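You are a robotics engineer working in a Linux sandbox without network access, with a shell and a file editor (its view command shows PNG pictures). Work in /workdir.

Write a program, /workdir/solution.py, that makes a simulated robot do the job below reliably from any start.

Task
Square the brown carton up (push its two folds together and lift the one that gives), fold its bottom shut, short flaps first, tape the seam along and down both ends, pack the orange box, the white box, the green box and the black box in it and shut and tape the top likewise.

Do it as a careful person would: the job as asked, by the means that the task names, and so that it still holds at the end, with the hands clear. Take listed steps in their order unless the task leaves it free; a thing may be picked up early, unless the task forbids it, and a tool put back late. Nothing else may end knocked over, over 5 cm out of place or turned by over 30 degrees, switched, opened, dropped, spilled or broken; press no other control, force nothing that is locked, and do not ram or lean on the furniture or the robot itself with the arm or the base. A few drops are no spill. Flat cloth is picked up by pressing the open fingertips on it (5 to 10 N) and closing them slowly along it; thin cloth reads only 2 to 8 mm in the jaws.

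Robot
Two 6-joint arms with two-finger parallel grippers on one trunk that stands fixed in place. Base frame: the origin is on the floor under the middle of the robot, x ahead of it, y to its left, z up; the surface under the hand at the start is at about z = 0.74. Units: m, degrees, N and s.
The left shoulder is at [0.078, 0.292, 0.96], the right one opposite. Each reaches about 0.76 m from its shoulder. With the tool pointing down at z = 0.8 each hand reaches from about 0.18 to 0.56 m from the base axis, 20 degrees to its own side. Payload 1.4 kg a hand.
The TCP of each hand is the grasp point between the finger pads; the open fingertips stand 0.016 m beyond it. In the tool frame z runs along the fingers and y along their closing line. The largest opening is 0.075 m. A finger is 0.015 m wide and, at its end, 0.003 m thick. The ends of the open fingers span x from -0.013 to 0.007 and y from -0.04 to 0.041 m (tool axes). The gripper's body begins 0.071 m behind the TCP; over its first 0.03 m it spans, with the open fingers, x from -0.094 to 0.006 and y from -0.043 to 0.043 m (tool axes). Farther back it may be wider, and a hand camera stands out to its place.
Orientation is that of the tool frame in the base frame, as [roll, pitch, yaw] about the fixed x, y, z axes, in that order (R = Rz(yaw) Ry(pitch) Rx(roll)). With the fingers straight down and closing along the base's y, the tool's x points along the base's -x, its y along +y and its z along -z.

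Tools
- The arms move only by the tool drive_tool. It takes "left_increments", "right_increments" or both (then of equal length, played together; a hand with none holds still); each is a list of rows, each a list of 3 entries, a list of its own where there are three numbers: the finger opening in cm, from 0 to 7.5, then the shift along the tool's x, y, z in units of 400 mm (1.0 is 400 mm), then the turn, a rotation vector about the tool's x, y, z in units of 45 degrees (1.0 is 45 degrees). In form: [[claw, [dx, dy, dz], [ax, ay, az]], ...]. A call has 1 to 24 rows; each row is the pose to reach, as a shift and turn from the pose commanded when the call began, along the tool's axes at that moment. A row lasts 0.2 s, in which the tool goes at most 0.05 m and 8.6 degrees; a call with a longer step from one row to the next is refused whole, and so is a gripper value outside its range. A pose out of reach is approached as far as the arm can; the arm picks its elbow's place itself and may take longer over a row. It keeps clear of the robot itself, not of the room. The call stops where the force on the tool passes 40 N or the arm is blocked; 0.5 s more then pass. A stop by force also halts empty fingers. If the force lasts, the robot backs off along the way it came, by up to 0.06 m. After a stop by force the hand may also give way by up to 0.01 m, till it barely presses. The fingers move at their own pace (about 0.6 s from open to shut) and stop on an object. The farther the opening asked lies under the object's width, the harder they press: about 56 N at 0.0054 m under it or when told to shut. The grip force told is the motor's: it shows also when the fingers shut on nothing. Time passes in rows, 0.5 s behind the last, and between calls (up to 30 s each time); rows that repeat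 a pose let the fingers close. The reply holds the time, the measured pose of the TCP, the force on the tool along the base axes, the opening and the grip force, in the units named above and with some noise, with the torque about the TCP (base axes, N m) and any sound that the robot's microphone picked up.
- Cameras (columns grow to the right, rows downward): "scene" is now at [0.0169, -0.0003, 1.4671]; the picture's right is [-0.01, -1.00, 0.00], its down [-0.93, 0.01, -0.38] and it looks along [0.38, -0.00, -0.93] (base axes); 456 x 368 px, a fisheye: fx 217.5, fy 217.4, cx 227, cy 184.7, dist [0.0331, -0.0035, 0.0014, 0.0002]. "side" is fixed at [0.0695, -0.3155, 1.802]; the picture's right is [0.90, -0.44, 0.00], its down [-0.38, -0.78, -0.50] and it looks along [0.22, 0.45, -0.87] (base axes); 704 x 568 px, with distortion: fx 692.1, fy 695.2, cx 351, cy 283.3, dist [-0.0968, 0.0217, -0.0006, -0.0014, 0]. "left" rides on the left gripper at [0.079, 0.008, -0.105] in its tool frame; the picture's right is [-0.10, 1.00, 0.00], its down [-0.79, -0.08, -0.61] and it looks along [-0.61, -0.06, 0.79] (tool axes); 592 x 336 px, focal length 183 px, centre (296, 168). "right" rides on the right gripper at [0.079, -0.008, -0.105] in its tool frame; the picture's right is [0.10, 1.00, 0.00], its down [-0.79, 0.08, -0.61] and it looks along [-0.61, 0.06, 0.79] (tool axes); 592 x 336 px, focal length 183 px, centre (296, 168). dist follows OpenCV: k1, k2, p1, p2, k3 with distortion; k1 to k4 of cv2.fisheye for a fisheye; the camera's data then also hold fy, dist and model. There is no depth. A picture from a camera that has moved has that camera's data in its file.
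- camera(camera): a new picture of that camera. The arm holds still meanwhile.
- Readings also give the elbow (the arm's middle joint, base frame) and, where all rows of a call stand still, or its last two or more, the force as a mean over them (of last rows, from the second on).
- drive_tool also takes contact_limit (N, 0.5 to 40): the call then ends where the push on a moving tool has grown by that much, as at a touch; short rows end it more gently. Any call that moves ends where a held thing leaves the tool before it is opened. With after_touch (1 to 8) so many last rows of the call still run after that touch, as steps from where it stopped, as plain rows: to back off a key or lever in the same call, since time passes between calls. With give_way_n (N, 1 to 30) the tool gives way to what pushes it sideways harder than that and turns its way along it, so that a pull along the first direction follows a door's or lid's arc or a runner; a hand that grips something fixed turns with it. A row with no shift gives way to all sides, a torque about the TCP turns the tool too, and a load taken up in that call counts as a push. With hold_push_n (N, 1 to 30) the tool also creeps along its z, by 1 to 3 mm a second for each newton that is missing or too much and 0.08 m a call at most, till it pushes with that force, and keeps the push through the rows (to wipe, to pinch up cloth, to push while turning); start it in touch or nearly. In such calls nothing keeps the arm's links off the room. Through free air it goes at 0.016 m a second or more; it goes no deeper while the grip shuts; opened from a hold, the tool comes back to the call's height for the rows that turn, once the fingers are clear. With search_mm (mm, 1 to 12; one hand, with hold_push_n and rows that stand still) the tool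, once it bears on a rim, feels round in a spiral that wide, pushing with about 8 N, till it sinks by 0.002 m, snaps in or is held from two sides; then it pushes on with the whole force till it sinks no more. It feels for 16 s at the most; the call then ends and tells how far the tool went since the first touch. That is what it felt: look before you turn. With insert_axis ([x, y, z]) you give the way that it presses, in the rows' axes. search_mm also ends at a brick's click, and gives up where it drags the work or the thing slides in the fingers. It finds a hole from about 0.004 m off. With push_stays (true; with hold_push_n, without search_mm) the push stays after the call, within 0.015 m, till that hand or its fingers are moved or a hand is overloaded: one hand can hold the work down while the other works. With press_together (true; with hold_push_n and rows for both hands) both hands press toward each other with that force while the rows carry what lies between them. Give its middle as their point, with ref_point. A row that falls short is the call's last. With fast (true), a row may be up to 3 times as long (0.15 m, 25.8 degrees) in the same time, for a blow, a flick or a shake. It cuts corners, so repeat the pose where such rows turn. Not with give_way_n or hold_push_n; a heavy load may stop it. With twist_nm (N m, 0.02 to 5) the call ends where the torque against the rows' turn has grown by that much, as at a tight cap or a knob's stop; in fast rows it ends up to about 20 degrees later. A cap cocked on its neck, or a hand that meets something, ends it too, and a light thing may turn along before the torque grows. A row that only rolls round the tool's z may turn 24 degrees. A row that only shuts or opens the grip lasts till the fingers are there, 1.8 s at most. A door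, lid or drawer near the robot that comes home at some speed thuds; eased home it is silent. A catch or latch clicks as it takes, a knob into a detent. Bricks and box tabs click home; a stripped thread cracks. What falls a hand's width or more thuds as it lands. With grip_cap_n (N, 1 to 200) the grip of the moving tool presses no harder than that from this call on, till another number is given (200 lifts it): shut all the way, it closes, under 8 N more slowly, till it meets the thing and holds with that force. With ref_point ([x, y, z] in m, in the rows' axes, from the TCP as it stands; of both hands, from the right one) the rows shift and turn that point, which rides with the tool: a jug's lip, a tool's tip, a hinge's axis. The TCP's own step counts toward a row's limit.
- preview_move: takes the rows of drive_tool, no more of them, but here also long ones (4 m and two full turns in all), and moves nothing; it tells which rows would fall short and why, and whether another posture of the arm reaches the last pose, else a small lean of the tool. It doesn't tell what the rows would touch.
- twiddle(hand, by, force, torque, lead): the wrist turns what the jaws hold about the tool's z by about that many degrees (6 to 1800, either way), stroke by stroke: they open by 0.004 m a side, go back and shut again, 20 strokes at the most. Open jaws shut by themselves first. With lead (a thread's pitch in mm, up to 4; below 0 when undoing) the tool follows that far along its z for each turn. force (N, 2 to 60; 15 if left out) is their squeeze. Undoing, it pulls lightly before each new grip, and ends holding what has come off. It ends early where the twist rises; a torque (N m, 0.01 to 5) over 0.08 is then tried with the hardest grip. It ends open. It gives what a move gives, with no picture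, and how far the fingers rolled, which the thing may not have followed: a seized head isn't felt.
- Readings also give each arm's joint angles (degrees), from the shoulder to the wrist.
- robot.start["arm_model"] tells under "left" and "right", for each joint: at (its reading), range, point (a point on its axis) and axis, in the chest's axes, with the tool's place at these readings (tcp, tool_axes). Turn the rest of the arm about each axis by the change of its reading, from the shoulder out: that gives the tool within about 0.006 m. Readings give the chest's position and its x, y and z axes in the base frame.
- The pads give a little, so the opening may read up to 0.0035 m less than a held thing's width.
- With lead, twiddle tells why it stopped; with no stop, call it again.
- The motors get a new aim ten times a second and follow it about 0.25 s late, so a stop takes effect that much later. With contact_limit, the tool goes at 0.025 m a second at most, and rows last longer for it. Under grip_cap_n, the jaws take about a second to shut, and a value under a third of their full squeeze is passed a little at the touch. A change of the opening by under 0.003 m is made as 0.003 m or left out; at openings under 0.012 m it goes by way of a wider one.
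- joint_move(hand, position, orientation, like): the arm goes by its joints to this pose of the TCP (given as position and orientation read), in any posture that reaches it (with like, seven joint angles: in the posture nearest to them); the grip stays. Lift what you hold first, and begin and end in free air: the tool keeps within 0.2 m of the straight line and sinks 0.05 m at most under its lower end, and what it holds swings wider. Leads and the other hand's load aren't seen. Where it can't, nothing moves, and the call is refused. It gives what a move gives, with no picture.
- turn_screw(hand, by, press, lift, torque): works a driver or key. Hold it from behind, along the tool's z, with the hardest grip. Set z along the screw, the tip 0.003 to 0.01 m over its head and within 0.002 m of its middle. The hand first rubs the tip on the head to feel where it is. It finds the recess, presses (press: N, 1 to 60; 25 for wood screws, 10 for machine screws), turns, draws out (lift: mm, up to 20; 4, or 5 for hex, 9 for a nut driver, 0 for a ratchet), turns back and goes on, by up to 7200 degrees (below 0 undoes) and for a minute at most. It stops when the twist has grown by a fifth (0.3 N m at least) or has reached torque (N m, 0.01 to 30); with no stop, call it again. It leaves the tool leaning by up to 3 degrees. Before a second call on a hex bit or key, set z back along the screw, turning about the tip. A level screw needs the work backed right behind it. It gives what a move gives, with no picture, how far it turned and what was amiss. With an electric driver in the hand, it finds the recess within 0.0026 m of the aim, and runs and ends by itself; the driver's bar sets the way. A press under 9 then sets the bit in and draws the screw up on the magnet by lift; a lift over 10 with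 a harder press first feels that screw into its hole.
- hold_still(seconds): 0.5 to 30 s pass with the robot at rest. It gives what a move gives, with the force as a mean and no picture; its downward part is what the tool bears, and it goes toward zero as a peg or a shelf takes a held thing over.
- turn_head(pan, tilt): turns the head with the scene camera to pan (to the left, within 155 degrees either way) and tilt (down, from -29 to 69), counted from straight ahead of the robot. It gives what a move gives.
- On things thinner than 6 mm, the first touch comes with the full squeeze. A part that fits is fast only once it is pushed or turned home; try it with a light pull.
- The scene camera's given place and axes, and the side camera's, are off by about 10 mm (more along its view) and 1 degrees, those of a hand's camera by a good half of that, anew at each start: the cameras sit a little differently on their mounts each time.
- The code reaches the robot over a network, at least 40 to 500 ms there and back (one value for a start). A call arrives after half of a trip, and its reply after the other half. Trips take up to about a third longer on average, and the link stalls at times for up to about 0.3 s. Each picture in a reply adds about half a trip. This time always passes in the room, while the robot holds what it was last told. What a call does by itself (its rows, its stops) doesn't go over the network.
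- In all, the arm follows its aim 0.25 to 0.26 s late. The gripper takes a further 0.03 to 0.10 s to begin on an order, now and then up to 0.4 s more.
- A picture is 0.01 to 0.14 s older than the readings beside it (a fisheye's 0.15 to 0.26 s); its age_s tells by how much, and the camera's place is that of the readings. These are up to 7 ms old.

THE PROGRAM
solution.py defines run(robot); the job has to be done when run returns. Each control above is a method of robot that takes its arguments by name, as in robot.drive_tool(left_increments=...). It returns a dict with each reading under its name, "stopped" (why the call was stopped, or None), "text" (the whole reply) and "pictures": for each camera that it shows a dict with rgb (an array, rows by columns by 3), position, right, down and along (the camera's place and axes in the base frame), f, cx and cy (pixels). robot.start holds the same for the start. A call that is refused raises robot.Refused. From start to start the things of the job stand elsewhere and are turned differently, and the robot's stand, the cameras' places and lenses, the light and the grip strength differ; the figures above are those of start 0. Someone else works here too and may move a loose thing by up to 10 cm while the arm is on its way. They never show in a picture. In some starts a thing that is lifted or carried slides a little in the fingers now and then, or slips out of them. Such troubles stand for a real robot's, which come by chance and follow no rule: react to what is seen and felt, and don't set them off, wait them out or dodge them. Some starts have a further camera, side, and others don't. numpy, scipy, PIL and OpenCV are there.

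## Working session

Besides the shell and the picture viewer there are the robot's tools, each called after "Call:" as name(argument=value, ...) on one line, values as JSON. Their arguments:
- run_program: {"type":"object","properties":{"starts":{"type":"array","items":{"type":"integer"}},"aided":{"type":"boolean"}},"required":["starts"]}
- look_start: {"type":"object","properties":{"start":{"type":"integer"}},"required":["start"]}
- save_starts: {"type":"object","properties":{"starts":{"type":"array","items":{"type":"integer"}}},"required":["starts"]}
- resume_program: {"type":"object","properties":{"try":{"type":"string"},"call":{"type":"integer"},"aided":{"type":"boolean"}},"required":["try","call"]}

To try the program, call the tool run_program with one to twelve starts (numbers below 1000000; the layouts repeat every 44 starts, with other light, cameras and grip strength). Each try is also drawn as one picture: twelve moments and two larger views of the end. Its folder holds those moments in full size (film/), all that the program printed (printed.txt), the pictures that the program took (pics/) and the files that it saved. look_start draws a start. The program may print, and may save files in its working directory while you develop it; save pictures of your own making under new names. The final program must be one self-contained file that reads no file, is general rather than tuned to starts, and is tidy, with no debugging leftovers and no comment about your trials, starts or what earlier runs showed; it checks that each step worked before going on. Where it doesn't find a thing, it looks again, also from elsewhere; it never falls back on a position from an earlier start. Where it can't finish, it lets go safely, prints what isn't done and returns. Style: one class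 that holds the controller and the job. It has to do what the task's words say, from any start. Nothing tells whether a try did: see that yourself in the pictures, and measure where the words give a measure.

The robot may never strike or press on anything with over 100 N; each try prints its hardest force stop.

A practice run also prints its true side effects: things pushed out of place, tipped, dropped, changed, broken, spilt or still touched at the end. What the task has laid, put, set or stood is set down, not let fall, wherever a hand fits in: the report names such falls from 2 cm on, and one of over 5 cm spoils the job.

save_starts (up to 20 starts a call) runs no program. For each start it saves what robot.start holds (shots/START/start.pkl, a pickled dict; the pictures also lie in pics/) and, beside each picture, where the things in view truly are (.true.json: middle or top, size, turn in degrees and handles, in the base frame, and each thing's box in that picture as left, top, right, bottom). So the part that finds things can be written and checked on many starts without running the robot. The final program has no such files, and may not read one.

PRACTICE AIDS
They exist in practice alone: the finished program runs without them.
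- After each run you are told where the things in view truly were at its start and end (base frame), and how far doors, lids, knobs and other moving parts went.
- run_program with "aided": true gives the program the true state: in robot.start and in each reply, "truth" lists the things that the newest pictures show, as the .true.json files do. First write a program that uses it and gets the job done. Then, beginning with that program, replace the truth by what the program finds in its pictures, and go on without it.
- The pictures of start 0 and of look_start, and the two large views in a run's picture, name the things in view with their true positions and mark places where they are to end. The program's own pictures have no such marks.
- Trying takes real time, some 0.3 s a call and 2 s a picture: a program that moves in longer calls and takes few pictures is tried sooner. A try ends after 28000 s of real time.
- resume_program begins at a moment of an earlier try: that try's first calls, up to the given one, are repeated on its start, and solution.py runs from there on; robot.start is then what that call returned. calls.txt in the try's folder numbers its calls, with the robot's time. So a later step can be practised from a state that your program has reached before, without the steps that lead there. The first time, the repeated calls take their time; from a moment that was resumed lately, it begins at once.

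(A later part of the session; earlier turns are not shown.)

```bash
cd /workdir; cat src/c_calib.py src/d_makeup.py
```

```text
    # ---- Calibration on the flat carton ----

    def find_flat(self):
        self.flat = self.seek_carton('flat carton', [lying], (0.38, 0.03, 0), 0.26, 60)
        return self.flat

    def survey(self, hand, centre):
        """Pictures of a spot from one hand, in postures that differ in every joint."""
        views = []
        heading = bearing(centre - arm_base(hand))
        for lean, tilt, roll in ((30, 25, 40), (30, 25, -45), (10, 36, -60), (0, 14, 0), (-12, 25, -20),
                                 (0, 30, 70), (15, 38, 20)):
            axes = facing(hand, lean, tilt, heading, roll)
            position = centre + 0.02 * axes[:, 0]
            position += axes[:, 2] * (0.94 - position[2]) / axes[2, 2]
            position += max(0.165 - placed(hand_points(0.075), position, axes)[:, 0].min(), 0) * X
            if self.margin(hand, (position, axes)) > 2:
                with contextlib.suppress(Stopped):
                    self.swing(hold=3, **{hand: (position, axes)})
                views.append(self.look(hand))
        self.park(hand)
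        return views

    def fingertips(self, view, mount_errors):
        """Where the ends of the open fingers should be in a picture from their hand."""
        ends = placed(self.FINGER_ENDS, *forward(view['camera'], view['joints']))
        return project(self.corrected(view, np.zeros(11), mount_errors), ends)

    def find_fingertips(self, views):
        """Where one hand's pictures show the ends of its open fingers, which are dark in all of them."""
        brightest = np.max([view['rgb'].max(-1) for view in views], axis=0)
        found = []
        for column, row in self.fingertips(views[0], np.zeros(6)):
            columns, rows = np.meshgrid(np.arange(-22, 22, 0.25) + column, np.arange(-20, 30, 0.25) + row)
            patch = sample(brightest, np.dstack([columns, rows]))
            dark = patch < (np.percentile(patch, 3) + np.percentile(patch, 65)) / 2
            labels = cv2.connectedComponents(dark.astype(np.uint8))[1]
            finger = labels == np.bincount(labels[dark]).argmax()
            end = np.argsort(rows[finger], kind='stable')[:200]
            found.append((columns[finger][end].mean(), rows[finger][end].mean()))
        return np.array(found)

    def fit_errors(self, views, flat):
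        """Finds the errors of both arms and all cameras from pictures of the flat carton."""
        own = {hand: [view for view in views if view['camera'] == hand] for hand in HANDS}
        tips = {hand: self.find_fingertips(own[hand]) for hand in HANDS}

        def unpack(x):
            arms, mounts = {}, {'scene': x[3:9]}
            for hand, part in zip(HANDS, np.split(x[9:], 2)):
                # An arm's errors are known to cancel, more or less, at the tool in its resting posture.
                arms[hand], mounts[hand] = part[:11].copy(), part[11:]
                arms[hand][6:9] += (forward(hand, self.REST_POSTURE)[0] + part[6:9]
                                    - arm_with_errors(hand, self.REST_POSTURE, part)[0])
            return arms, mounts

        def build(x):
            arms, mounts = unpack(x)
            return lying(*x[:3]), [self.corrected(v, arms.get(v['camera']), mounts[v['camera']]) for v in views]

        def tip_misses(x):
            return np.ravel([self.fingertips(own[hand][0], unpack(x)[1][hand]) - tips[hand] for hand in HANDS]) / 0.6

        camera_spread = (0.004, 0.004, 0.008, 0.6, 0.6, 0.6)
        arm_spread = (0.6, 0.6, 0.6, 5, 1.5, 1.5, 0.005, 0.005, 0.005, 1, 1, *camera_spread)
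        spread = (0.02, 0.02, 2, *np.multiply(camera_spread, 2), *arm_spread, *arm_spread)
        x, counts = fit_outline(build, np.r_[flat, np.zeros(40)], spread, 'brown', (30, 16, 8, 4, 2.5, 2), tip_misses)
        if counts[:, 1].sum() < 0.6 * counts[:, 0].sum():
            raise Failure('the pictures of the flat carton do not agree')
        self.arm_errors, self.mount_errors = unpack(x)

    def calibrate(self):
        """Works out the errors of the arms and cameras from pictures of the flat carton."""
        self.robot.turn_head(pan=0, tilt=self.HEAD_TILT)
        self.park(*HANDS)
        flat = self.find_flat()
        views = [view for hand in HANDS for view in self.survey(hand, vec(*flat[:2], TABLE))]
        if np.any(np.abs(self.find_flat() - flat) > (0.002, 0.002, 1)):
            raise Failure('the flat carton was moved')
        self.fit_errors([self.look('scene')] + views, flat)

    # ---- Squaring the carton up and standing it on end ----

    def at_fold(self, hand, flat, inset, height, force=(0, 0), lean=25, along=0, roll=0):
        """The aim for shut fingers at their side of the flat carton; the force is given inward and upward."""
        frame, side = rot(Z, flat[2]), SIDE[hand]
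        point = vec(*flat[:2], self.floor[hand] + height) + frame @ (along, side * (HALF_FLAT - inset), 0)
        return self.poke(hand, point, facing(hand, lean, 0, flat[2], roll),
                         frame @ (0, -side * force[0], force[1]), tip_on)

    def sole(self, hand):
        """The height of the lowest corner of the shut fingers."""
        position, axes = self.pose(hand)
        return position[2] - tip_on(0 * Z, axes)[0][2]

    def flank(self, flat, heights, **style):
        """Sets the shut fingers down beside the folds, feels for the table and takes them to some heights over it."""
        def beside(gap, height=None):
            return {hand: self.at_fold(hand, flat, -gap, height or heights[hand], **style) for hand in HANDS}
        self.floor = dict.fromkeys(HANDS, TABLE)
        self.swing(**beside(0.018, 0.1))
        self.move(**beside(0.018, 0.04), hold=1)
        self.confirm_carton()
        self.settle(**beside(0.018, 0.016), tries=1)
        self.move(**beside(0.018, -0.008), step=0.004, hold=2)
        touched = {hand: self.sole(hand) + 0.001 for hand in HANDS}
        self.floor = dict(touched)
        for gap in (0.018, 0.013, 0.009, 0.006):
            self.move(**beside(gap), hold=1)
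            errors = {hand: touched[hand] + heights[hand] - self.sole(hand) for hand in HANDS}
            self.floor = {hand: self.floor[hand] + 0.7 * errors[hand] for hand in HANDS}

    def shift_flat(self, flat, goal):
        """Slides the flat carton to another (x, y, yaw) between the fingertips."""
        nearest = flat[0] - HALF_FLAT * abs(np.sin(np.radians(flat[2])))
        style = dict(lean=15, along=0.085 if nearest < 0.29 else 0)

        def stage(place, inset, force, height=0.002):
            return {hand: self.at_fold(hand, place, inset, height, (force, 0), **style) for hand in HANDS}
        self.flank(flat, dict.fromkeys(HANDS, 0.002), **style)
        self.follow([stage(flat, 0, 2), stage(flat, 0, 7)], step=0.004, hold=1)
        self.follow([stage(place, 0, 7) for place in np.linspace(flat, goal, 7)[1:]], step=0.012, hold=1)
        self.follow([stage(goal, 0, 0), stage(goal, -0.012, 0, 0.004)], step=0.006)
        self.follow([stage(goal, -0.02, 0, 0.1)])

    def open_flat(self, flat):
        """Pushes the folds together and leads the right one up, over and back to square."""
        def left(force, lean=25):
            return self.at_fold(LEFT, flat, -0.003, 0.002, (force, -0.15 * force), lean)

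        def right(angle, force):
            cos, sin = np.cos(np.radians(angle)), np.sin(np.radians(angle))
            out = np.interp(angle, (30, 90, 145), (WIDTH, 0.118, 0.108))
            if angle < 90:
                return self.at_fold(RIGHT, flat, WIDTH * (1 - cos), 0.002 + WIDTH * (sin - 1) + out,
                                    (force, force * WIDTH * sin / (LENGTH + WIDTH * cos)))
            return self.at_fold(RIGHT, flat, WIDTH - 0.002 - out * cos, 0.002 + out * sin, (force * sin, force * cos))

        def lifted(force, height=0.035):
            return self.at_fold(RIGHT, flat, -0.002, height, (force, force * (height - 0.005) / 0.32))

        self.flank(flat, {LEFT: 0.002, RIGHT: 0.005})
        self.move([left(1), left(8)], [lifted(1, 0.005), lifted(8, 0.005)], step=0.006, hold=1)
        with contextlib.suppress(Stopped):
            for forces in ((8, 12), (16, 20), (23, 27)):
                self.move([left(force) for force in forces], [lifted(force) for force in forces], step=0.008, hold=2)
        arc = ((17, 12, 25), (22, 8, 25), (35, 6, 28), (45, 4, 31), (60, 3, 35))
        self.follow([{LEFT: left(force, lean), RIGHT: right(angle, force)} for angle, force, lean in arc], step=0.01, hold=1)
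        if np.linalg.norm(self.tip(LEFT) - self.tip(RIGHT)) > 0.305:
            self.move(left(4), [right(angle, 4) for angle in (40, 20, 3)], step=0.01)
            raise Failure('the carton did not open')
        self.move([left(3, 40)], [right(angle, 3) for angle in (75, 90, 100, 110)], step=0.01, hold=1)
        self.move([self.at_fold(LEFT, flat, -0.05, 0.05, lean=40), self.at_fold(LEFT, flat, -0.09, 0.2)], step=0.03)
        for angle in (120, 128, 133, 137, 141):
            self.move(right=right(angle, 3), step=0.008, hold=2)
            if angle > 130 and np.linalg.norm(self.force(RIGHT)) > 12:
                break
        self.wait(20)
        self.move(right=[self.at_fold(RIGHT, flat, WIDTH - 0.002 - 0.097 * np.cos(angle), 0.002 + 0.097 * np.sin(angle))
                         for angle in np.radians(range(135, 69, -13))], step=0.01)
        self.move(right=self.at_fold(RIGHT, flat, 0.06, 0.2))

    def square_up(self):
        """Brings the flat carton to the middle, clear of the gun, and opens it into a tube."""
        for _ in range(3):
            flat = self.find_flat()
            goal = vec(np.clip(flat[0], 0.35, 0.43), self.gun_place[1] - 0.375, 0)
            if np.all(np.abs(flat - goal) < (0.02, 0.025, 8)):
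                self.open_flat(flat)
                self.park(*HANDS)
                self.find_tube()
                self.flat = None
                return
            self.shift_flat(flat, goal)
            self.park(*HANDS)
        raise Failure('the flat carton could not be brought to the middle')

    def find_tube(self):
        return self.seek_carton('opened carton', [functools.partial(lying, fold=90)], (*self.spot[:2], 0), 0.14, 36)

    def find_carton(self, stance, *states):
        """The (centre, axes) of the carton standing on_flaps or upright, with its upper flaps in one of some states."""
        shapes = [functools.partial(stance, upper=flaps) for flaps in states]
        x, y, yaw = self.seek_carton('standing carton', shapes, self.spot, 0.14, 36)
        return frame_of(self.solids, yaw)

    def place_carton(self, stance, *states):
        """The same, after bringing the carton to its spot if it stands too far off that."""
        for _ in range(3):
            carton = self.find_carton(stance, *states)
            if np.all(np.abs(vec(*carton[0][:2], bearing(carton[1][:, 0])) - self.spot) < (0.03, 0.025, 8)):
                return carton
            height = carton[0][2] - TABLE + 0.025
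            start = self.pinch(carton, 0, height)
            self.follow([self.at_walls(place, 0, height + rise, force=5) for place, rise in
                         ((start, 0.012), *((place, 0.012) for place in np.linspace(start, self.spot, 5)[1:]), (self.spot, -0.002))],
                        step=0.008, hold=1)
            self.unpinch()
        raise Failure('the carton could not be brought to its spot')

    def flap_hold(self, yaw, tilt):
        """The right hand's axes on the right long flap of a carton whose seam has some yaw."""
        return facing(RIGHT, 20, tilt, yaw - 90, -90)

    def stand_up(self):
        """Lifts the lying tube by its upper bottom flap, so that it hangs bottom up, and stands it on its spot."""
        (x, y, yaw), spot = self.find_tube(), self.spot
        frame = rot(Z, yaw)
        grasp = vec(x, y, TABLE + 0.006 + WIDTH) + frame @ (0.025 - HINGES[0] - FLAP, -0.01, 0)
        axes = self.flap_hold(yaw + 90, 50)
        before = grasp - 0.03 * axes[:, 2]
        self.swing(right=(before + 0.07 * Z, axes, OPEN))
        self.move(right=(before, axes), step=0.02, hold=1)
        self.confirm_carton()
        self.move(right=(grasp, axes), step=0.02, hold=1)
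        rise = frame @ (0.01, 0, 0.034)
        self.move(right=[(grasp + rise * share, axes, OPEN * (1 - share)) for share in np.arange(1, 7) / 6], hold=3)
        if self.opening(RIGHT) < 0.002:
            raise Failure('the flap was missed')
        start, end = (grasp + rise) * (1, 1, 0), vec(*spot[:2], 0) + rot(Z, spot[2]) @ (0.012, -WIDTH / 2 - 0.003, 0)
        way = ((0, 0, 0.965, 45), (0.15, 0, 1.0, 30), (0.45, 0.2, 1.005, 12), (0.85, 0.7, 0.99, -3), (1, 1, 0.975, -9))
        self.move(right=[(start + (end - start) * share + height * Z, self.flap_hold(np.interp(turn, (0, 1), (yaw + 90, spot[2])), tilt))
                         for share, turn, height, tilt in way], step=0.02, hold=1)
        self.move(right=(end + 0.954 * Z, self.flap_hold(spot[2], -9)), step=0.004, hold=2)
        self.grip(RIGHT, 4)
        self.move(right=self.shifted(RIGHT, -0.07 * self.aim[RIGHT][1][:, 2]))
        self.park(RIGHT)
        self.find_carton(on_flaps, ALL_UP)

    def at_walls(self, place, x, z, gap=0, force=0, twists=(0, 0)):
        """The aims for both hands' shut fingers on the long walls of a carton at some (x, y, yaw)."""
        frame = rot(Z, place[2])
        return {hand: self.poke(hand, vec(*place[:2], TABLE) + frame @ (x, side * (WIDTH / 2 + 0.008 + gap), z),
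                                rot(frame[:, 1], twist) @ facing(hand, 42, 15, place[2] + 20 * side),
                                frame @ (0, -side * force, 0.06 * force))
                for (hand, side), twist in zip(SIDE.items(), twists)}

    def pinch(self, carton, x, z):
        """Takes the standing carton between the fingertips, some way along it and over the table; tells its place."""
        place = vec(*carton[0][:2], bearing(carton[1][:, 0]))
        self.swing(**self.at_walls(place, x, 0.2, 0.04))
        self.move(**self.at_walls(place, x, z, 0.025), hold=1)
        self.confirm_carton()
        self.settle(**self.at_walls(place, x, z, 0.008))
        self.follow([self.at_walls(place, x, z, force=force) for force in (1, 5)], step=0.004, hold=1)
        return place

    def unpinch(self):
        x, _, z = ((self.tip(LEFT) + self.tip(RIGHT)) / 2 - (*self.spot[:2], TABLE)) @ rot(Z, self.spot[2])
        self.follow([self.at_walls(self.spot, x, z + rise, gap, force) for rise, gap, force in
                     ((-0.001, 0, 1), (0, 0.012, 0), (0.02, 0.04, 0))], step=0.008)
        self.follow([self.at_walls(self.spot, x, 0.22, 0.05)])
        self.park(*HANDS)

    def find_stance(self):
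        """Tells how the carton with its taped bottom stands: on_flaps, on_end or upright."""
        def find(view):
            (place, score), (_, on_end_score) = (fit_carton(view, stance, self.spot, 0.18, 36) for stance in (upright, on_end))
            if max(score, on_end_score) < 0.7:
                return None
            if on_end_score > score - 0.15:
                return on_end
            return on_flaps if tape_cover(view, frame_of(on_flaps(*place), place[2]), SEAM) > 0.6 else upright
        return self.seek('standing carton', find)

    def roll_over(self, stance):
        """Pinches the long walls off centre, lifts till the carton swings round, and rolls it onto its bottom."""
        back, inward, half = 0.024, 0.034, LENGTH / 2 + CARD
        radius = np.hypot(half + back, inward + HINGES[0] + CARD / 2)
        x, z = (-back, HINGES[0] + FLAP - inward) if stance is on_flaps else (-inward, half + back)
        start = self.pinch(self.find_carton(stance, SHUT if stance is on_flaps else ALL_UP), x, z)
        for share in (0.35, 0.65, 1):
            self.follow([self.at_walls(start, x + 0.02 * share, z + (radius + 0.035 - z) * share, force=5)], step=0.01, hold=1)
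        # Twisting the fingertips against each other frees the carton from their friction.
        self.follow([self.at_walls(self.spot, -half - 0.005, radius + 0.035, force=5, twists=twists)
                     for twists in ((0, 0), (-12, 24), (24, -12), (24, 24))], step=0.015, hold=8)

        def rolled(angles):
            return [self.at_walls(self.spot, radius * np.sin(np.radians(angle)) - half, radius * np.cos(np.radians(angle)),
                                  force=5, twists=[np.interp(angle, (20, 45), (24, 0))] * 2) for angle in angles]
        self.follow([self.at_walls(self.spot, -half - 0.005, radius + 0.01, force=5, twists=(24, 24)),
                     *rolled(range(15, 44, 7))], step=0.008)
        with contextlib.suppress(Stopped):
            self.follow(rolled(range(48, 69, 5)), step=0.003, contact_limit=10)
        self.unpinch()

    def turn_over(self):
        if (stance := self.find_stance()) is not upright:
            self.roll_over(stance)
            if self.find_stance() is not upright:
                raise Failure('the carton did not turn over')

    # ---- Flaps ----

    def at_flap(self, hand, carton, wall, angle, axes, force=0, out=0.05, off=0.003, along=0, across=0):
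        """The aim for a fingertip that presses on the outside of an upper flap, folded in by an angle."""
        centre, frame = carton
        normal = frame @ rot(Z, 90 * wall) @ -Y
        hinge = centre + normal * ((WIDTH, LENGTH)[wall % 2] + CARD) / 2 + HINGES[wall] * Z
        fold = rot(np.cross(Z, normal), -angle)
        point = hinge + fold @ (out * Z + off * normal) + along * frame[:, wall % 2]
        return self.poke(hand, point, axes, across * frame[:, 1] - force * fold @ normal)

    def at_short_flap(self, hand, carton, angle, force=0, **where):
        """The left hand works on the far short flap and the right one on the near one, their pushes head on."""
        wall, leans, roll = (1, (25, 12, -3), 0) if hand == LEFT else (3, (28, 15, 0), -10)
        axes = facing(hand, np.interp(angle, (100, 135, 165), leans), 12.5, bearing(-carton[1][:, 1]), roll)
        return self.at_flap(hand, carton, wall, angle, axes, force, along=0.02, **where)

    def at_long_flap(self, hand, carton, angle, force=0, out=0.048, off=0.004, **where):
        wall, skew = (2, 0) if hand == LEFT else (0, -10)
        axes = facing(hand, np.interp(angle, (10, 90), (65, 42)), 15, bearing(carton[1][:, 0]) + skew)
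        return self.at_flap(hand, carton, wall, angle, axes, force, out, off, 0.008, **where)

    def push_short_flaps(self, stage, seconds):
        """Folds both short flaps at once through stage(angle, force), and holds them at the end."""
        self.swing(**stage(0, out=0.11, off=0.035))
        self.move(**stage(0, off=0.02), hold=1)
        self.confirm_carton()
        self.settle(**stage(0, off=0.009))
        self.follow([stage(angle, np.interp(angle, (0, 25, 120, 165), (0, 2.5, 2.5, 4))) for angle in range(0, 166, 15)],
                    step=0.007, hold=1)
        self.wait(seconds)

    def true_up(self):
        """Pushes the standing tube's sharp corners together till it is square; tells where it then stands."""
        def stage(gap, z=0.01):
            return {hand: self.poke(hand, centre + frame @ (side * (LENGTH / 2 + CARD + gap), -side * across, z),
                                    facing(hand, 32, 12, bearing(-frame[:, 1]), -35 * (hand == RIGHT)), -0.5 * side * frame[:, 0],
                                    functools.partial(tip_on, normal=side * frame[:, 0])) for hand, side in SIDE.items()}
        for depth in (0.003, 0.005, 0.007, 0.009):
            centre, frame = self.place_carton(on_flaps, ALL_UP, HALF_IN, SHORT_IN)
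            if abs(self.skew) < 4.5:
                return centre, frame
            across = 0.05 * np.sign(self.skew)
            self.swing(**stage(0.035, 0.15))
            self.move(**stage(0.025), hold=1)
            self.confirm_carton()
            self.settle(**stage(0.016))
            self.move(**stage(-depth), step=0.003, hold=1)
            self.follow([stage(0.025), stage(0.035, 0.15)], step=0.02)
            self.park(*HANDS)
        raise Failure('the carton stays out of square')

    def fold_short_flaps(self):
        """Folds both short bottom flaps in, and far enough down that they stay level."""
        carton = self.true_up()

        def stage(*push, **where):
            return {hand: self.at_short_flap(hand, carton, *push, **where) for hand in HANDS}
        self.push_short_flaps(stage, 3)
        self.follow([stage(angle) for angle in range(150, 59, -15)], step=0.012)
        self.move(**stage(60, out=0.07, off=0.09))
        self.park(*HANDS)

    def reach_long_flaps(self, carton, *hands):
        def stage(**where):
            return {hand: self.at_long_flap(hand, carton, 0, **where) for hand in hands}
        self.swing(**stage(out=0.13, off=0.05))
        self.move(**stage(off=0.035), hold=1)
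        if hands == HANDS:
            self.confirm_carton()
        self.settle(**stage(off=0.018), tolerance=0.002)

    def push_long_flap(self, hand, carton, steadying):
        """Folds a long flap flat; steadying(across) aims the other hand, which takes up the sideways push."""
        for group in (((-10, 0), (0, 1), (10, 4), (20, 6)), ((30, 6), (45, 5)), ((60, 5), (75, 5), (90, 5))):
            self.follow([{hand: self.at_long_flap(hand, carton, angle, force, 0.05),
                          OTHER[hand]: steadying(force * np.cos(np.radians(angle)))} for angle, force in group],
                        step=0.006, hold=1)
            if np.linalg.norm(self.pose(hand)[0] - self.at_long_flap(hand, carton, group[-1][0], 0, 0.05)[0]) > 0.02:
                raise Failure('a long flap did not fold')

    def fold_long_flaps(self, carton, steadying, retreat):
        """Folds the left long flap while the right hand steadies the carton, holds it down, and folds the right one."""
        def holding(rise, across=0):
            return self.at_long_flap(LEFT, carton, 90, 12, 0.05, 0.004 + rise, across=-across)
        self.push_long_flap(LEFT, carton, steadying)
        rise = self.bear_down(LEFT, holding, 14)
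        self.move(right=retreat, step=0.012)
        self.reach_long_flaps(carton, RIGHT)
        self.push_long_flap(RIGHT, carton, functools.partial(holding, rise))
        self.wait(8)
        self.follow([{hand: self.at_long_flap(hand, carton, angle) for hand in HANDS} for angle in (90, 75, 60, 45, 30)],
                    step=0.01)
        self.move(**{hand: self.at_long_flap(hand, carton, 30, out=0.09, off=0.05) for hand in HANDS})
        self.park(*HANDS)

    def fold_bottom(self):
        self.fold_short_flaps()
        carton = self.place_carton(on_flaps, SHORT_IN)
        self.reach_long_flaps(carton, *HANDS)
        self.fold_long_flaps(carton, lambda across: self.at_long_flap(RIGHT, carton, 3.5 * across - 8, across, 0.038),
                             self.at_long_flap(RIGHT, carton, 0, off=0.035))

    def fold_top(self):
        """The boxes stop the near short flap from taking a set, so the right hand holds it down for the first long flap."""
        carton = self.place_carton(upright, ALL_UP, HALF_IN, (0, 95, 0, 60))
        far = functools.partial(self.at_short_flap, LEFT, carton)

        def near(angle, force=0, **where):
            axes = facing(RIGHT, 0, np.interp(angle, (30, 90), (45, 32)), bearing(carton[1][:, 0]) + 12)
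            return self.at_flap(RIGHT, carton, 3, min(angle, 95), axes, force, along=-0.022, **where)

        def holding(rise, across=0):
            return near(95, 10, off=0.003 + rise, across=across)
        self.push_short_flaps(lambda *push, **where: {LEFT: far(*push, **where), RIGHT: near(*push, **where)}, 4)
        self.move([far(angle) for angle in range(150, 59, -15)], step=0.012)
        self.move(far(60, out=0.07, off=0.09))
        rise = self.bear_down(RIGHT, holding, 16)
        self.reach_long_flaps(carton, LEFT)
        self.fold_long_flaps(carton, functools.partial(holding, rise),
                             [near(95), near(90, off=0.03), near(90, out=0.02, off=0.11)])
```

```bash
cd /workdir; sed -n 350,454p src/a_geo.py; sed -n 1,32p src/b_core.py
```

```text
def fit_outline(build, start, spread, colour, reaches, extra=lambda x: ()):
    """Fits the parameters of build(x) -> (solids, views) so that the silhouettes lie on the pictures' edges.

    Spread is how far each parameter may be off its start; extra(x) gives further, weighted residuals.
    Returns the parameters and, for each view, its number of silhouette points and of those on an edge.
    """
    start, spread = np.asarray(start, float), np.asarray(spread, float)
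    change = np.zeros(len(start))
    for reach in reaches:
        solids, views = build(start + change * spread)
        marks, counts = [], []
        for view in views:
            weights, normals = outline(view, solids)
            pixels = project(view, weights @ np.concatenate(solids))
            offsets = find_edges(view, pixels, normals, colour, reach) if len(pixels) else np.zeros(0)
            found = ~np.isnan(offsets)
            marks.append((weights[found], normals[found], (pixels + normals * offsets[:, None])[found]))
            counts.append((len(offsets), np.sum(np.abs(offsets[found]) < 1.2)))

        def misses(change):
            x = start + change * spread
            solids, views = build(x)
            corners = np.concatenate(solids)
            return np.concatenate([np.sum((project(view, weights @ corners) - edges) * normals, axis=1)
                                   for view, (weights, normals, edges) in zip(views, marks)] + [extra(x)])

        miss = misses(change)
        slopes = np.array([(misses(change + 0.01 * e) - miss) / 0.01 for e in np.eye(len(start))]).T
        step, edge_count = np.zeros(len(start)), sum(len(mark[0]) for mark in marks)
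        for tolerance in np.geomspace(reach, max(0.5, reach / 8), 5):
            trust = 0.5 / (1 + ((miss + slopes @ step) / tolerance) ** 2)
            trust[edge_count:] = 1
            step = -np.linalg.solve(slopes.T * trust @ slopes + np.eye(len(start)), slopes.T * trust @ miss + change)
        change += step
    return start + change * spread, np.array(counts)


def level_grid(x, y, height, half, cell):
    steps = np.arange(-half, half + 1) * cell
    return np.dstack([*np.meshgrid(x + steps, y + steps, indexing='ij'), np.full((len(steps),) * 2, height)])


def search(view, shape, colour, guess, reach, yaws, cell=0.003, core=slice(None)):
    """The (x, y, yaw) near a guess at which the solids shape(x, y, yaw) best match a colour, and a score up to 1.

    The core solids should have the colour, and nothing should have it just outside all the solids.
    """
    corners = np.concatenate(shape(*guess[:2], 0))
    half, play = int(np.linalg.norm(np.ptp(corners, axis=0)) / 1.5 / cell) + 8, int(reach / cell)
    places = level_grid(*guess[:2], np.concatenate(shape(*guess[:2], 0)[core])[:, 2].mean(), half + play, cell)
    pixels = project(view, places)
    votes = np.where(is_colour(sample(view['rgb'], pixels), colour), 1, -1) * (sample(view['clear'], pixels) > 0)
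    found = []
    for yaw in yaws:
        solids = shape(*guess[:2], yaw)
        inside, whole = (sample(shadow(view, part), pixels[play:-play, play:-play]) // 128
                         for part in (solids[core], solids))
        rim = cv2.dilate(whole, np.ones((7, 7))) - whole
        pattern = inside / max(inside.sum(), 1) - rim / max(rim.sum(), 1)
        scores = cv2.matchTemplate(votes.astype(np.float32), pattern.astype(np.float32) / 2, cv2.TM_CCORR)
        row, column = np.unravel_index(scores.argmax(), scores.shape)
        found.append((scores.max(), *places[row + half, column + half, :2], yaw))
    score, *pose = max(found)
    return vec(*pose), score


def locate(view, shape, colour, guess, reach, turn, core=slice(None)):
    """A coarse search within some reach and turn of a guess, and then a fine one."""
    guess = search(view, shape, colour, guess, reach, guess[2] + np.arange(-turn, turn + 1, 10), 0.004, core)[0]
    return search(view, shape, colour, guess, 0.015, guess[2] + np.arange(-14, 15, 2), 0.0015, core)


def fit_box(view, colour, guess, reach, turn):
    """The (x, y, yaw) of a box within some reach and turn of a guess, and a score.

    The print is filtered out first. The white box stands out by its top only, and the black one is
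    also tried in a brightened picture, which parts it from its shadow.
    """
    shape, core = functools.partial(box_solids, base=guess[3]), slice(1 if colour == 'white' else 2)
    plain = cv2.morphologyEx(view['rgb'], cv2.MORPH_CLOSE if colour == 'white' else cv2.MORPH_OPEN,
                             np.ones((7, 7) if view['camera'] in HANDS else (3, 3)))
    views = [dict(view, rgb=plain * gain) for gain in ((1, 1.25, 1.5) if colour == 'black' else (1,))]
    rough, score, view = max(((*locate(view, shape, colour, guess, reach, turn, core), view) for view in views),
                             key=lambda found: found[1])
    return fit_outline(lambda x: (shape(*x)[core], [view]), rough, (0.01, 0.01, 20), colour, (3, 2, 2, 1.5))[0], score


def fit_carton(view, shape, guess, reach, turn):
    """The (x, y, yaw, skew) near a guess of the carton whose solids are shape(x, y, yaw, skew), and a score up to 1."""
    rough, cover = search(view, shape, 'brown', guess, reach, guess[2] + np.arange(-turn, turn + 1, 3))
    place, [(points, matched)] = fit_outline(lambda x: (shape(*x), [view]), (*rough, 0), (0.02, 0.02, 5, 4), 'brown',
                                             (7, 5, 3, 2))
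    return place, matched / max(points, 20) * (cover > 0.5)


def tape_cover(view, carton, spots):
    """The share of some (x, z) in the seam's plane at which the carton is more orange than to either side."""
    points = np.array([[(x, y, z) for y in (-0.044, -0.01, 0.01, 0.044)] for x, z in spots])
    rgb = sample(cv2.blur(view['rgb'], (3, 3)), project(view, placed(points, *carton)))
    tint = np.log((rgb[..., 0] + 3) / (rgb[..., 2] + 3))
    return np.mean(tint[:, 1:3].min(1) > np.maximum(tint[:, ::3].max(1), 0.3) + 0.13)


class CartonPacker:
    """The controller and the job."""

    HEAD_TILT = 65
    PARKED = vec(-65, -10, 105, 70, 90, 0)
    REST_POSTURE = vec(0, 20, 100, 60, 90, 0)
    FINGER_ENDS = vec((0.004, -0.04, 0.015), (0.004, 0.04, 0.015))

    def __init__(self, robot):
        self.robot = robot
        self.reading = robot.start
        self.arm_errors = {hand: np.zeros(11) for hand in HANDS}
        self.mount_errors = {camera: np.zeros(6) for camera in (*HANDS, 'scene')}
        self.command = {hand: self.read_pose(hand) for hand in HANDS}
        self.aim = dict(self.command)
        self.claw = {hand: OPEN for hand in HANDS}
        self.burden = {hand: None for hand in HANDS}
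        self.heard = ''
        self.boxes, self.row, self.fixtures = {}, [], []
        self.flat = self.spot = self.solids = self.skew = self.floor = None
        self.gun_place = self.gun_home = self.steer = None

    # ---- Readings and motion. Poses are true ones: the arms' errors are taken out on the way. ----

    def read_pose(self, hand):
        return (np.array(self.reading[hand + '_position'], float),
                Rotation.from_euler('xyz', self.reading[hand + '_orientation'], degrees=True).as_matrix())

    def read_joints(self, hand):
        return inverse(hand, *self.read_pose(hand))[0]

    def true_pose(self, hand, q):
```

```bash
cd /workdir; cat src/e_tape.py src/g_job.py src/z_end.py
```

```text
    # ---- The tape gun. A hold is the pose of the left hand in the gun's frame. ----

    TAPING_HOLD = (vec(-0.092, -0.017, -0.002), rot(X, 180))
    SHIFTING_HOLDS = [(vec(-0.085, -0.017, 0.002), rot(Z, turn) @ rot(Y, -tilt) @ DOWN)
                      for turn, tilt in ((0, 0), (180, 0), (0, 15), (180, 15), (0, 30), (0, 42))]

    def find_gun(self):
        def find(view):
            for guess, reach, turn in ((self.gun_place, 0.14, 30), ((0.44, 0.2, 0), 0.36, 180)):
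                if guess is not None and (found := locate(view, gun_lying, 'red', guess, reach, turn))[1] > 0.45:
                    return found[0]
            return None
        self.gun_place = self.seek('tape gun', find)

    def at_lying_gun(self, place, hold, rise=0):
        frame = rot(Z, place[2])
        return vec(*place[:2], TABLE + GUN[2] / 2 + rise) + frame @ hold[0], frame @ hold[1]

    def holds_gun(self):
        return self.claw[LEFT] == 0 and abs(self.opening(LEFT) - 0.022) < 0.005

    def grasp_gun(self, hold):
        """Grips the lying gun, after a last look at it from close by."""
        middle, axes = self.at_lying_gun(self.gun_place, (vec(-0.04, -0.01, 0), hold[1]))
        self.swing((*self.reaching(LEFT, lambda axes: (middle - 0.16 * axes[:, 2], axes), axes, 2), 6), hold=2)
        view = self.look(LEFT)
        self.gun_place, [(points, matched)] = fit_outline(lambda x: (gun_lying(*x), [view]), self.gun_place,
                                                          (0.01, 0.01, 4), 'red', (14, 6, 3))
        if matched < 0.6 * max(points, 30):
            raise Failure('the tape gun is not where it was')
        position, axes = self.at_lying_gun(self.gun_place, hold)
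        self.move((position - 0.05 * axes[:, 2], axes))
        self.settle((position, axes))
        self.grip(LEFT, 0)
        if not self.holds_gun():
            raise Failure('the tape gun was missed')
        self.burden[LEFT] = GUN_WEIGHT * Z, (GUN_MIDDLE - hold[0]) @ hold[1]

    def release_gun(self, position, axes):
        """Sets the gun down from just over the mat and takes the hand away."""
        self.settle((position + 0.015 * Z, axes), tolerance=0.002, tries=2)
        self.move((position - 0.003 * Z, axes), step=0.004, hold=1)
        self.burden[LEFT] = None
        self.move((position, axes), hold=2)
        self.grip(LEFT, 6)
        self.move([(position - 0.05 * axes[:, 2], axes), (position - 0.05 * axes[:, 2] + 0.06 * Z, axes)])
        self.park(LEFT)

    def plan_shift(self, goal):
        """The best (cost, hold, poses) for taking the lying gun to a goal, or as far toward it as the arm can."""
        plans = []
        for (rank, hold), laps in itertools.product(enumerate(self.SHIFTING_HOLDS), (0, -360, 360)):
            (start, axes), (end, _) = (self.at_lying_gun(place, hold) for place in (self.gun_place, goal))
            turn = wrap(goal[2] - self.gun_place[2], 360) + laps
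            way = [(start + (end - start) * share, rot(Z, turn * share) @ axes) for share in np.linspace(0, 1, 13)]
            poses = list(itertools.takewhile(lambda pose: self.margin(LEFT, pose) > 3, way))
            if len(poses) > 1 and abs(turn) < 270 and clearance(way[0], 0.06, [bounds(self.solids)]) > 0.003:
                plans.append((abs(turn) / 100 + rank / 10 + (len(way) - len(poses)) / 3, hold, poses))
        if not plans:
            raise Failure('the tape gun is out of reach')
        return min(plans, key=lambda plan: plan[0])

    def shift_gun(self, goal):
        """Takes the gun, just clear of the mat, to some (x, y, yaw); if it lies by the carton, to the left first."""
        for _ in range(5):
            self.find_gun()
            x, y, yaw = self.gun_place
            if np.hypot(x - goal[0], y - goal[1]) < 0.02 and abs(wrap(yaw - goal[2], 360)) < 8:
                return
            _, hold, poses = self.plan_shift(vec(x, goal[1], yaw) if y < self.spot[1] + 0.17 else goal)
            self.grasp_gun(hold)
            self.move([(position + 0.015 * Z, axes) for position, axes in poses], step=0.012)
            self.release_gun(*poses[-1])
            self.gun_place = vec(*placed(-hold[0] @ hold[1], *poses[-1])[:2], bearing((poses[-1][1] @ hold[1].T)[:, 0]))
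        raise Failure('the tape gun could not be brought to its place')

    def put_gun_down(self):
        self.swing(self.at_lying_gun(self.gun_place, self.TAPING_HOLD, 0.2))
        self.move(self.at_lying_gun(self.gun_place, self.TAPING_HOLD, 0.04))
        self.release_gun(*self.at_lying_gun(self.gun_place, self.TAPING_HOLD))

    # ---- Taping ----

    def at_seam(self, carton, point, lean, force=0 * Z):
        """The left hand's aim for the roller at a point of the carton's frame, with the gun leaning ahead."""
        (centre, frame), (grasp, axes) = carton, self.TAPING_HOLD
        gun = frame @ rot(Y, lean) @ np.c_[-Z, -X, Y]
        pose = centre + frame @ point + gun @ (grasp - ROLLER), gun @ axes
        return self.pushing(LEFT, pose, frame @ force, (ROLLER - grasp) @ axes)

    def roller(self, carton):
        """Where the roller is in the carton's frame."""
        grasp, axes = self.TAPING_HOLD
        return (placed((ROLLER - grasp) @ axes, *self.pose(LEFT)) - carton[0]) @ carton[1]

    def on_lid(self, carton, x, y, height, force=0, lean=41):
        """The aim for the right hand's shut fingers, their sloping backs lying across the seam and pressing down."""
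        centre, frame = carton
        point = centre + frame @ (x, y, HINGES[0] + CARD / 2 + height)
        axes = facing(RIGHT, lean, 6, bearing(frame[:, 0]), 90)
        return (*self.pushing(RIGHT, tip_on(point, axes), -force * Z), 0)

    def hold_flaps(self, carton):
        """Presses both long flaps down on the far half of the seam."""
        self.swing(right=self.on_lid(carton, 0.055, 0.024, 0.1))
        self.settle(right=self.on_lid(carton, 0.055, 0.024, 0.05), tries=2)
        self.confirm_carton()
        self.move(right=[self.on_lid(carton, 0.055, y, height, force) for y, height, force in
                         ((0.024, 0.036, 2), (0.022, 0.02, 7), (0.019, 0.008, 10), (0.018, 0, 12))], step=0.008, hold=1)

    def brace(self, carton):
        """Takes the right hand off the seam and presses on the carton beside it."""
        self.move(right=[self.on_lid(carton, 0.055, 0.018, 0), self.on_lid(carton, 0.055, 0.01, 0.03),
                         self.on_lid(carton, 0.03, -0.045, 0.03, lean=43)], step=0.015)
        self.settle(right=self.on_lid(carton, 0.01, -0.045, 0.012, lean=43), tries=2)
        self.move(right=[self.on_lid(carton, 0.01, -0.045, 0, force, 43) for force in (0, 12)], step=0.006, hold=1)

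    def draw(self, carton, x, z, ahead=0, down=0):
        """Aims the roller at a point of the seam's plane with some force; tells the (x, z) that it has got to."""
        self.steer -= 0.6 * self.roller(carton)[1]
        lean = np.interp(x, (-0.04, 0.08), (15, 42))
        self.move(self.at_seam(carton, vec(x, self.steer, z), lean, vec(ahead, 0, -down)), step=0.008, hold=1)
        x, y, z = self.roller(carton)
        if abs(y) > 0.025:
            raise Failure('the roller left the seam')
        return x, z

    def start_tape(self, carton):
        """Sticks the tape on the near end and draws it up, round the edge and a third of the way along."""
        end, top = ROLLER_WAY
        self.move([self.at_seam(carton, point, 15) for point in (vec(-0.15, 0.05, 0.06), vec(-0.135, 0, -0.015))])
        self.settle(self.at_seam(carton, vec(-end - 0.012, 0, 0), 15))
        self.steer = 0
        self.draw(carton, -end, 0, 2)
        wall = np.median([self.draw(carton, -end, height, 5)[0] for height in np.arange(0, 0.04, 0.009)])
        for height in np.arange(0.04, top + 0.028, 0.004):
            if self.draw(carton, -end, height, 3.3 + 100 * max(height - top, 0))[0] > wall + 0.013:
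                break
        else:
            raise Failure('the roller is caught at the near end')
        self.steer = 0
        for x in np.arange(wall + 0.018, -0.025, 0.014):
            if self.draw(carton, x, top, down=7)[1] < top - 0.02:
                raise Failure('the roller fell back off the lid')

    def finish_tape(self, carton):
        """Draws the tape on to the far edge and down that end."""
        end, top = ROLLER_WAY
        lid = np.median([self.draw(carton, x, top, down=7)[1] for x in np.linspace(self.roller(carton)[0], 0.08, 7)[1:]])
        for x in np.arange(0.085, end + 0.036, 0.005):
            x, z = self.draw(carton, x, top, down=6)
            if z < lid - 0.005 and x > end - 0.01:
                break
        else:
            raise Failure('the roller is caught at the far end')
        self.draw(carton, end + 0.002, lid - 0.022)
        self.draw(carton, end, lid - 0.022, -2.5, 0.5)
        for height in np.linspace(lid - 0.022, 0.008, 4):
            self.heard = ''
            self.draw(carton, end, height, -5, 0.5)

    def cut_tape(self, carton):
        """Rocks the gun back till its blade parts the tape, and takes both hands away."""
        lean = 42
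        while 'snap' not in self.heard and lean > 26:
            lean -= 4
            self.move(self.at_seam(carton, vec(ROLLER_WAY[0], self.steer, 0.008), lean, -4 * X), hold=1)
        self.move([self.at_seam(carton, vec(*point), lean) for *point, lean in (
            (0.135, 0, 0.008, lean), (0.15, 0, 0.03, 24), (0.16, 0, 0.06, 15), (0.15, 0.04, 0.09, 10),
            (0.1, 0.12, 0.1, 10))], step=0.015)
        self.move(right=self.shifted(RIGHT, 0.08 * Z))
        self.park(RIGHT)

    def inspect_tape(self, stance):
        """Looks at the lid and at both ends for the tape."""
        centre, frame = carton = self.find_carton(stance, SHUT)
        yaw, end = bearing(frame[:, 0]), LENGTH / 2 + CARD
        covers = [tape_cover(self.look('scene'), carton, SEAM)]
        poses = {LEFT: (centre + frame @ (0.18, 0.09, 0.062), facing(LEFT, 33, -10, yaw, -140), OPEN),
                 RIGHT: (centre + frame @ (-0.088, -0.086, 0.076), facing(RIGHT, 30, 33, yaw, 34), OPEN)}
        raised = {hand: (position + 0.05 * Z, *rest) for hand, (position, *rest) in poses.items()}
        self.swing(**raised)
        self.move(**poses, hold=2)
        for hand in HANDS:
            covers.append(tape_cover(self.look(hand), carton, [(SIDE[hand] * end, z) for z in np.linspace(0.036, 0.014, 8)]))
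        self.move(**raised)
        self.park(*HANDS)
        if min(covers) < 0.85:
            raise Failure('the tape does not cover the seam and both ends')

    def tape_seam(self, stance):
        """Tapes the seam on top of the carton, along and down both ends.

        The gun is first turned on the mat, since the far end needs a hold that its place of rest doesn't allow.
        """
        self.shift_gun(vec(0.41, self.gun_home[1] - 0.05, -105))
        self.hold_flaps(self.place_carton(stance, CREASED, SHUT))
        carton = self.find_carton(stance, SHUT)
        self.grasp_gun(self.TAPING_HOLD)
        self.move([self.shifted(LEFT, height * Z) for height in (0.01, 0.05, 0.2)], step=0.025)
        self.swing(self.at_seam(carton, vec(-0.13, 0.1, 0.13), 15), hold=2)
        self.start_tape(carton)
        self.brace(carton)
        self.finish_tape(carton)
        self.cut_tape(carton)
        self.put_gun_down()
        self.inspect_tape(stance)

    # ---- The job ----

    def let_go(self):
        """Sets down what the hands hold and takes them clear."""
        gun_aloft = self.burden[LEFT] and self.holds_gun() and self.pose(LEFT)[0][2] > TABLE + 0.06
        if not gun_aloft:
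            self.burden[LEFT] = None
            for hand in HANDS:
                if self.claw[hand] == 0 and self.opening(hand) > 0.002:
                    with contextlib.suppress(Stopped):
                        self.lower(hand, 0.25, 5, 0.005)
                    self.grip(hand, self.opening(hand) * 100 + 1.2)
        self.back_off(*HANDS)
        self.park(RIGHT)
        if gun_aloft:
            self.put_gun_down()
        self.park(LEFT)

    def attempt(self, step):
        """Carries out a step, again from its beginning if it fails; tells the last failure, or None."""
        for _ in range(4):
            try:
                return step()
            except (Failure, self.robot.Refused) as error:
                failure = error
                with contextlib.suppress(Failure, self.robot.Refused):
                    self.let_go()
        return failure

    def steps(self):
        return [('calibrating the arms', self.calibrate),
                ('finding the things', self.take_stock),
                ('clearing the boxes off the mat', self.line_boxes_up),
                ('squaring the carton up', self.square_up),
                ('standing it on end', self.stand_up),
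                ('folding the bottom shut', self.fold_bottom),
                ('taping the bottom', functools.partial(self.tape_seam, on_flaps)),
                ('turning the carton over', self.turn_over),
                *((f'packing the {colour} box', functools.partial(self.pack_box, colour, berth))
                  for colour, berth in zip(BOXES, self.BERTHS)),
                ('folding the top shut', self.fold_top),
                ('taping the top', functools.partial(self.tape_seam, upright)),
                ('putting the tape gun back', lambda: self.shift_gun(self.gun_home))]

    def run(self):
        steps = self.steps()
        for i, (_, step) in enumerate(steps):
            if failure := self.attempt(step):
                print(f'Stopped, as {failure}. Not done: ' + ', '.join(name for name, _ in steps[i:]) + '.')
                return
        print('The carton is packed, and shut and taped at both ends.')


def run(robot):
    CartonPacker(robot).run()
```

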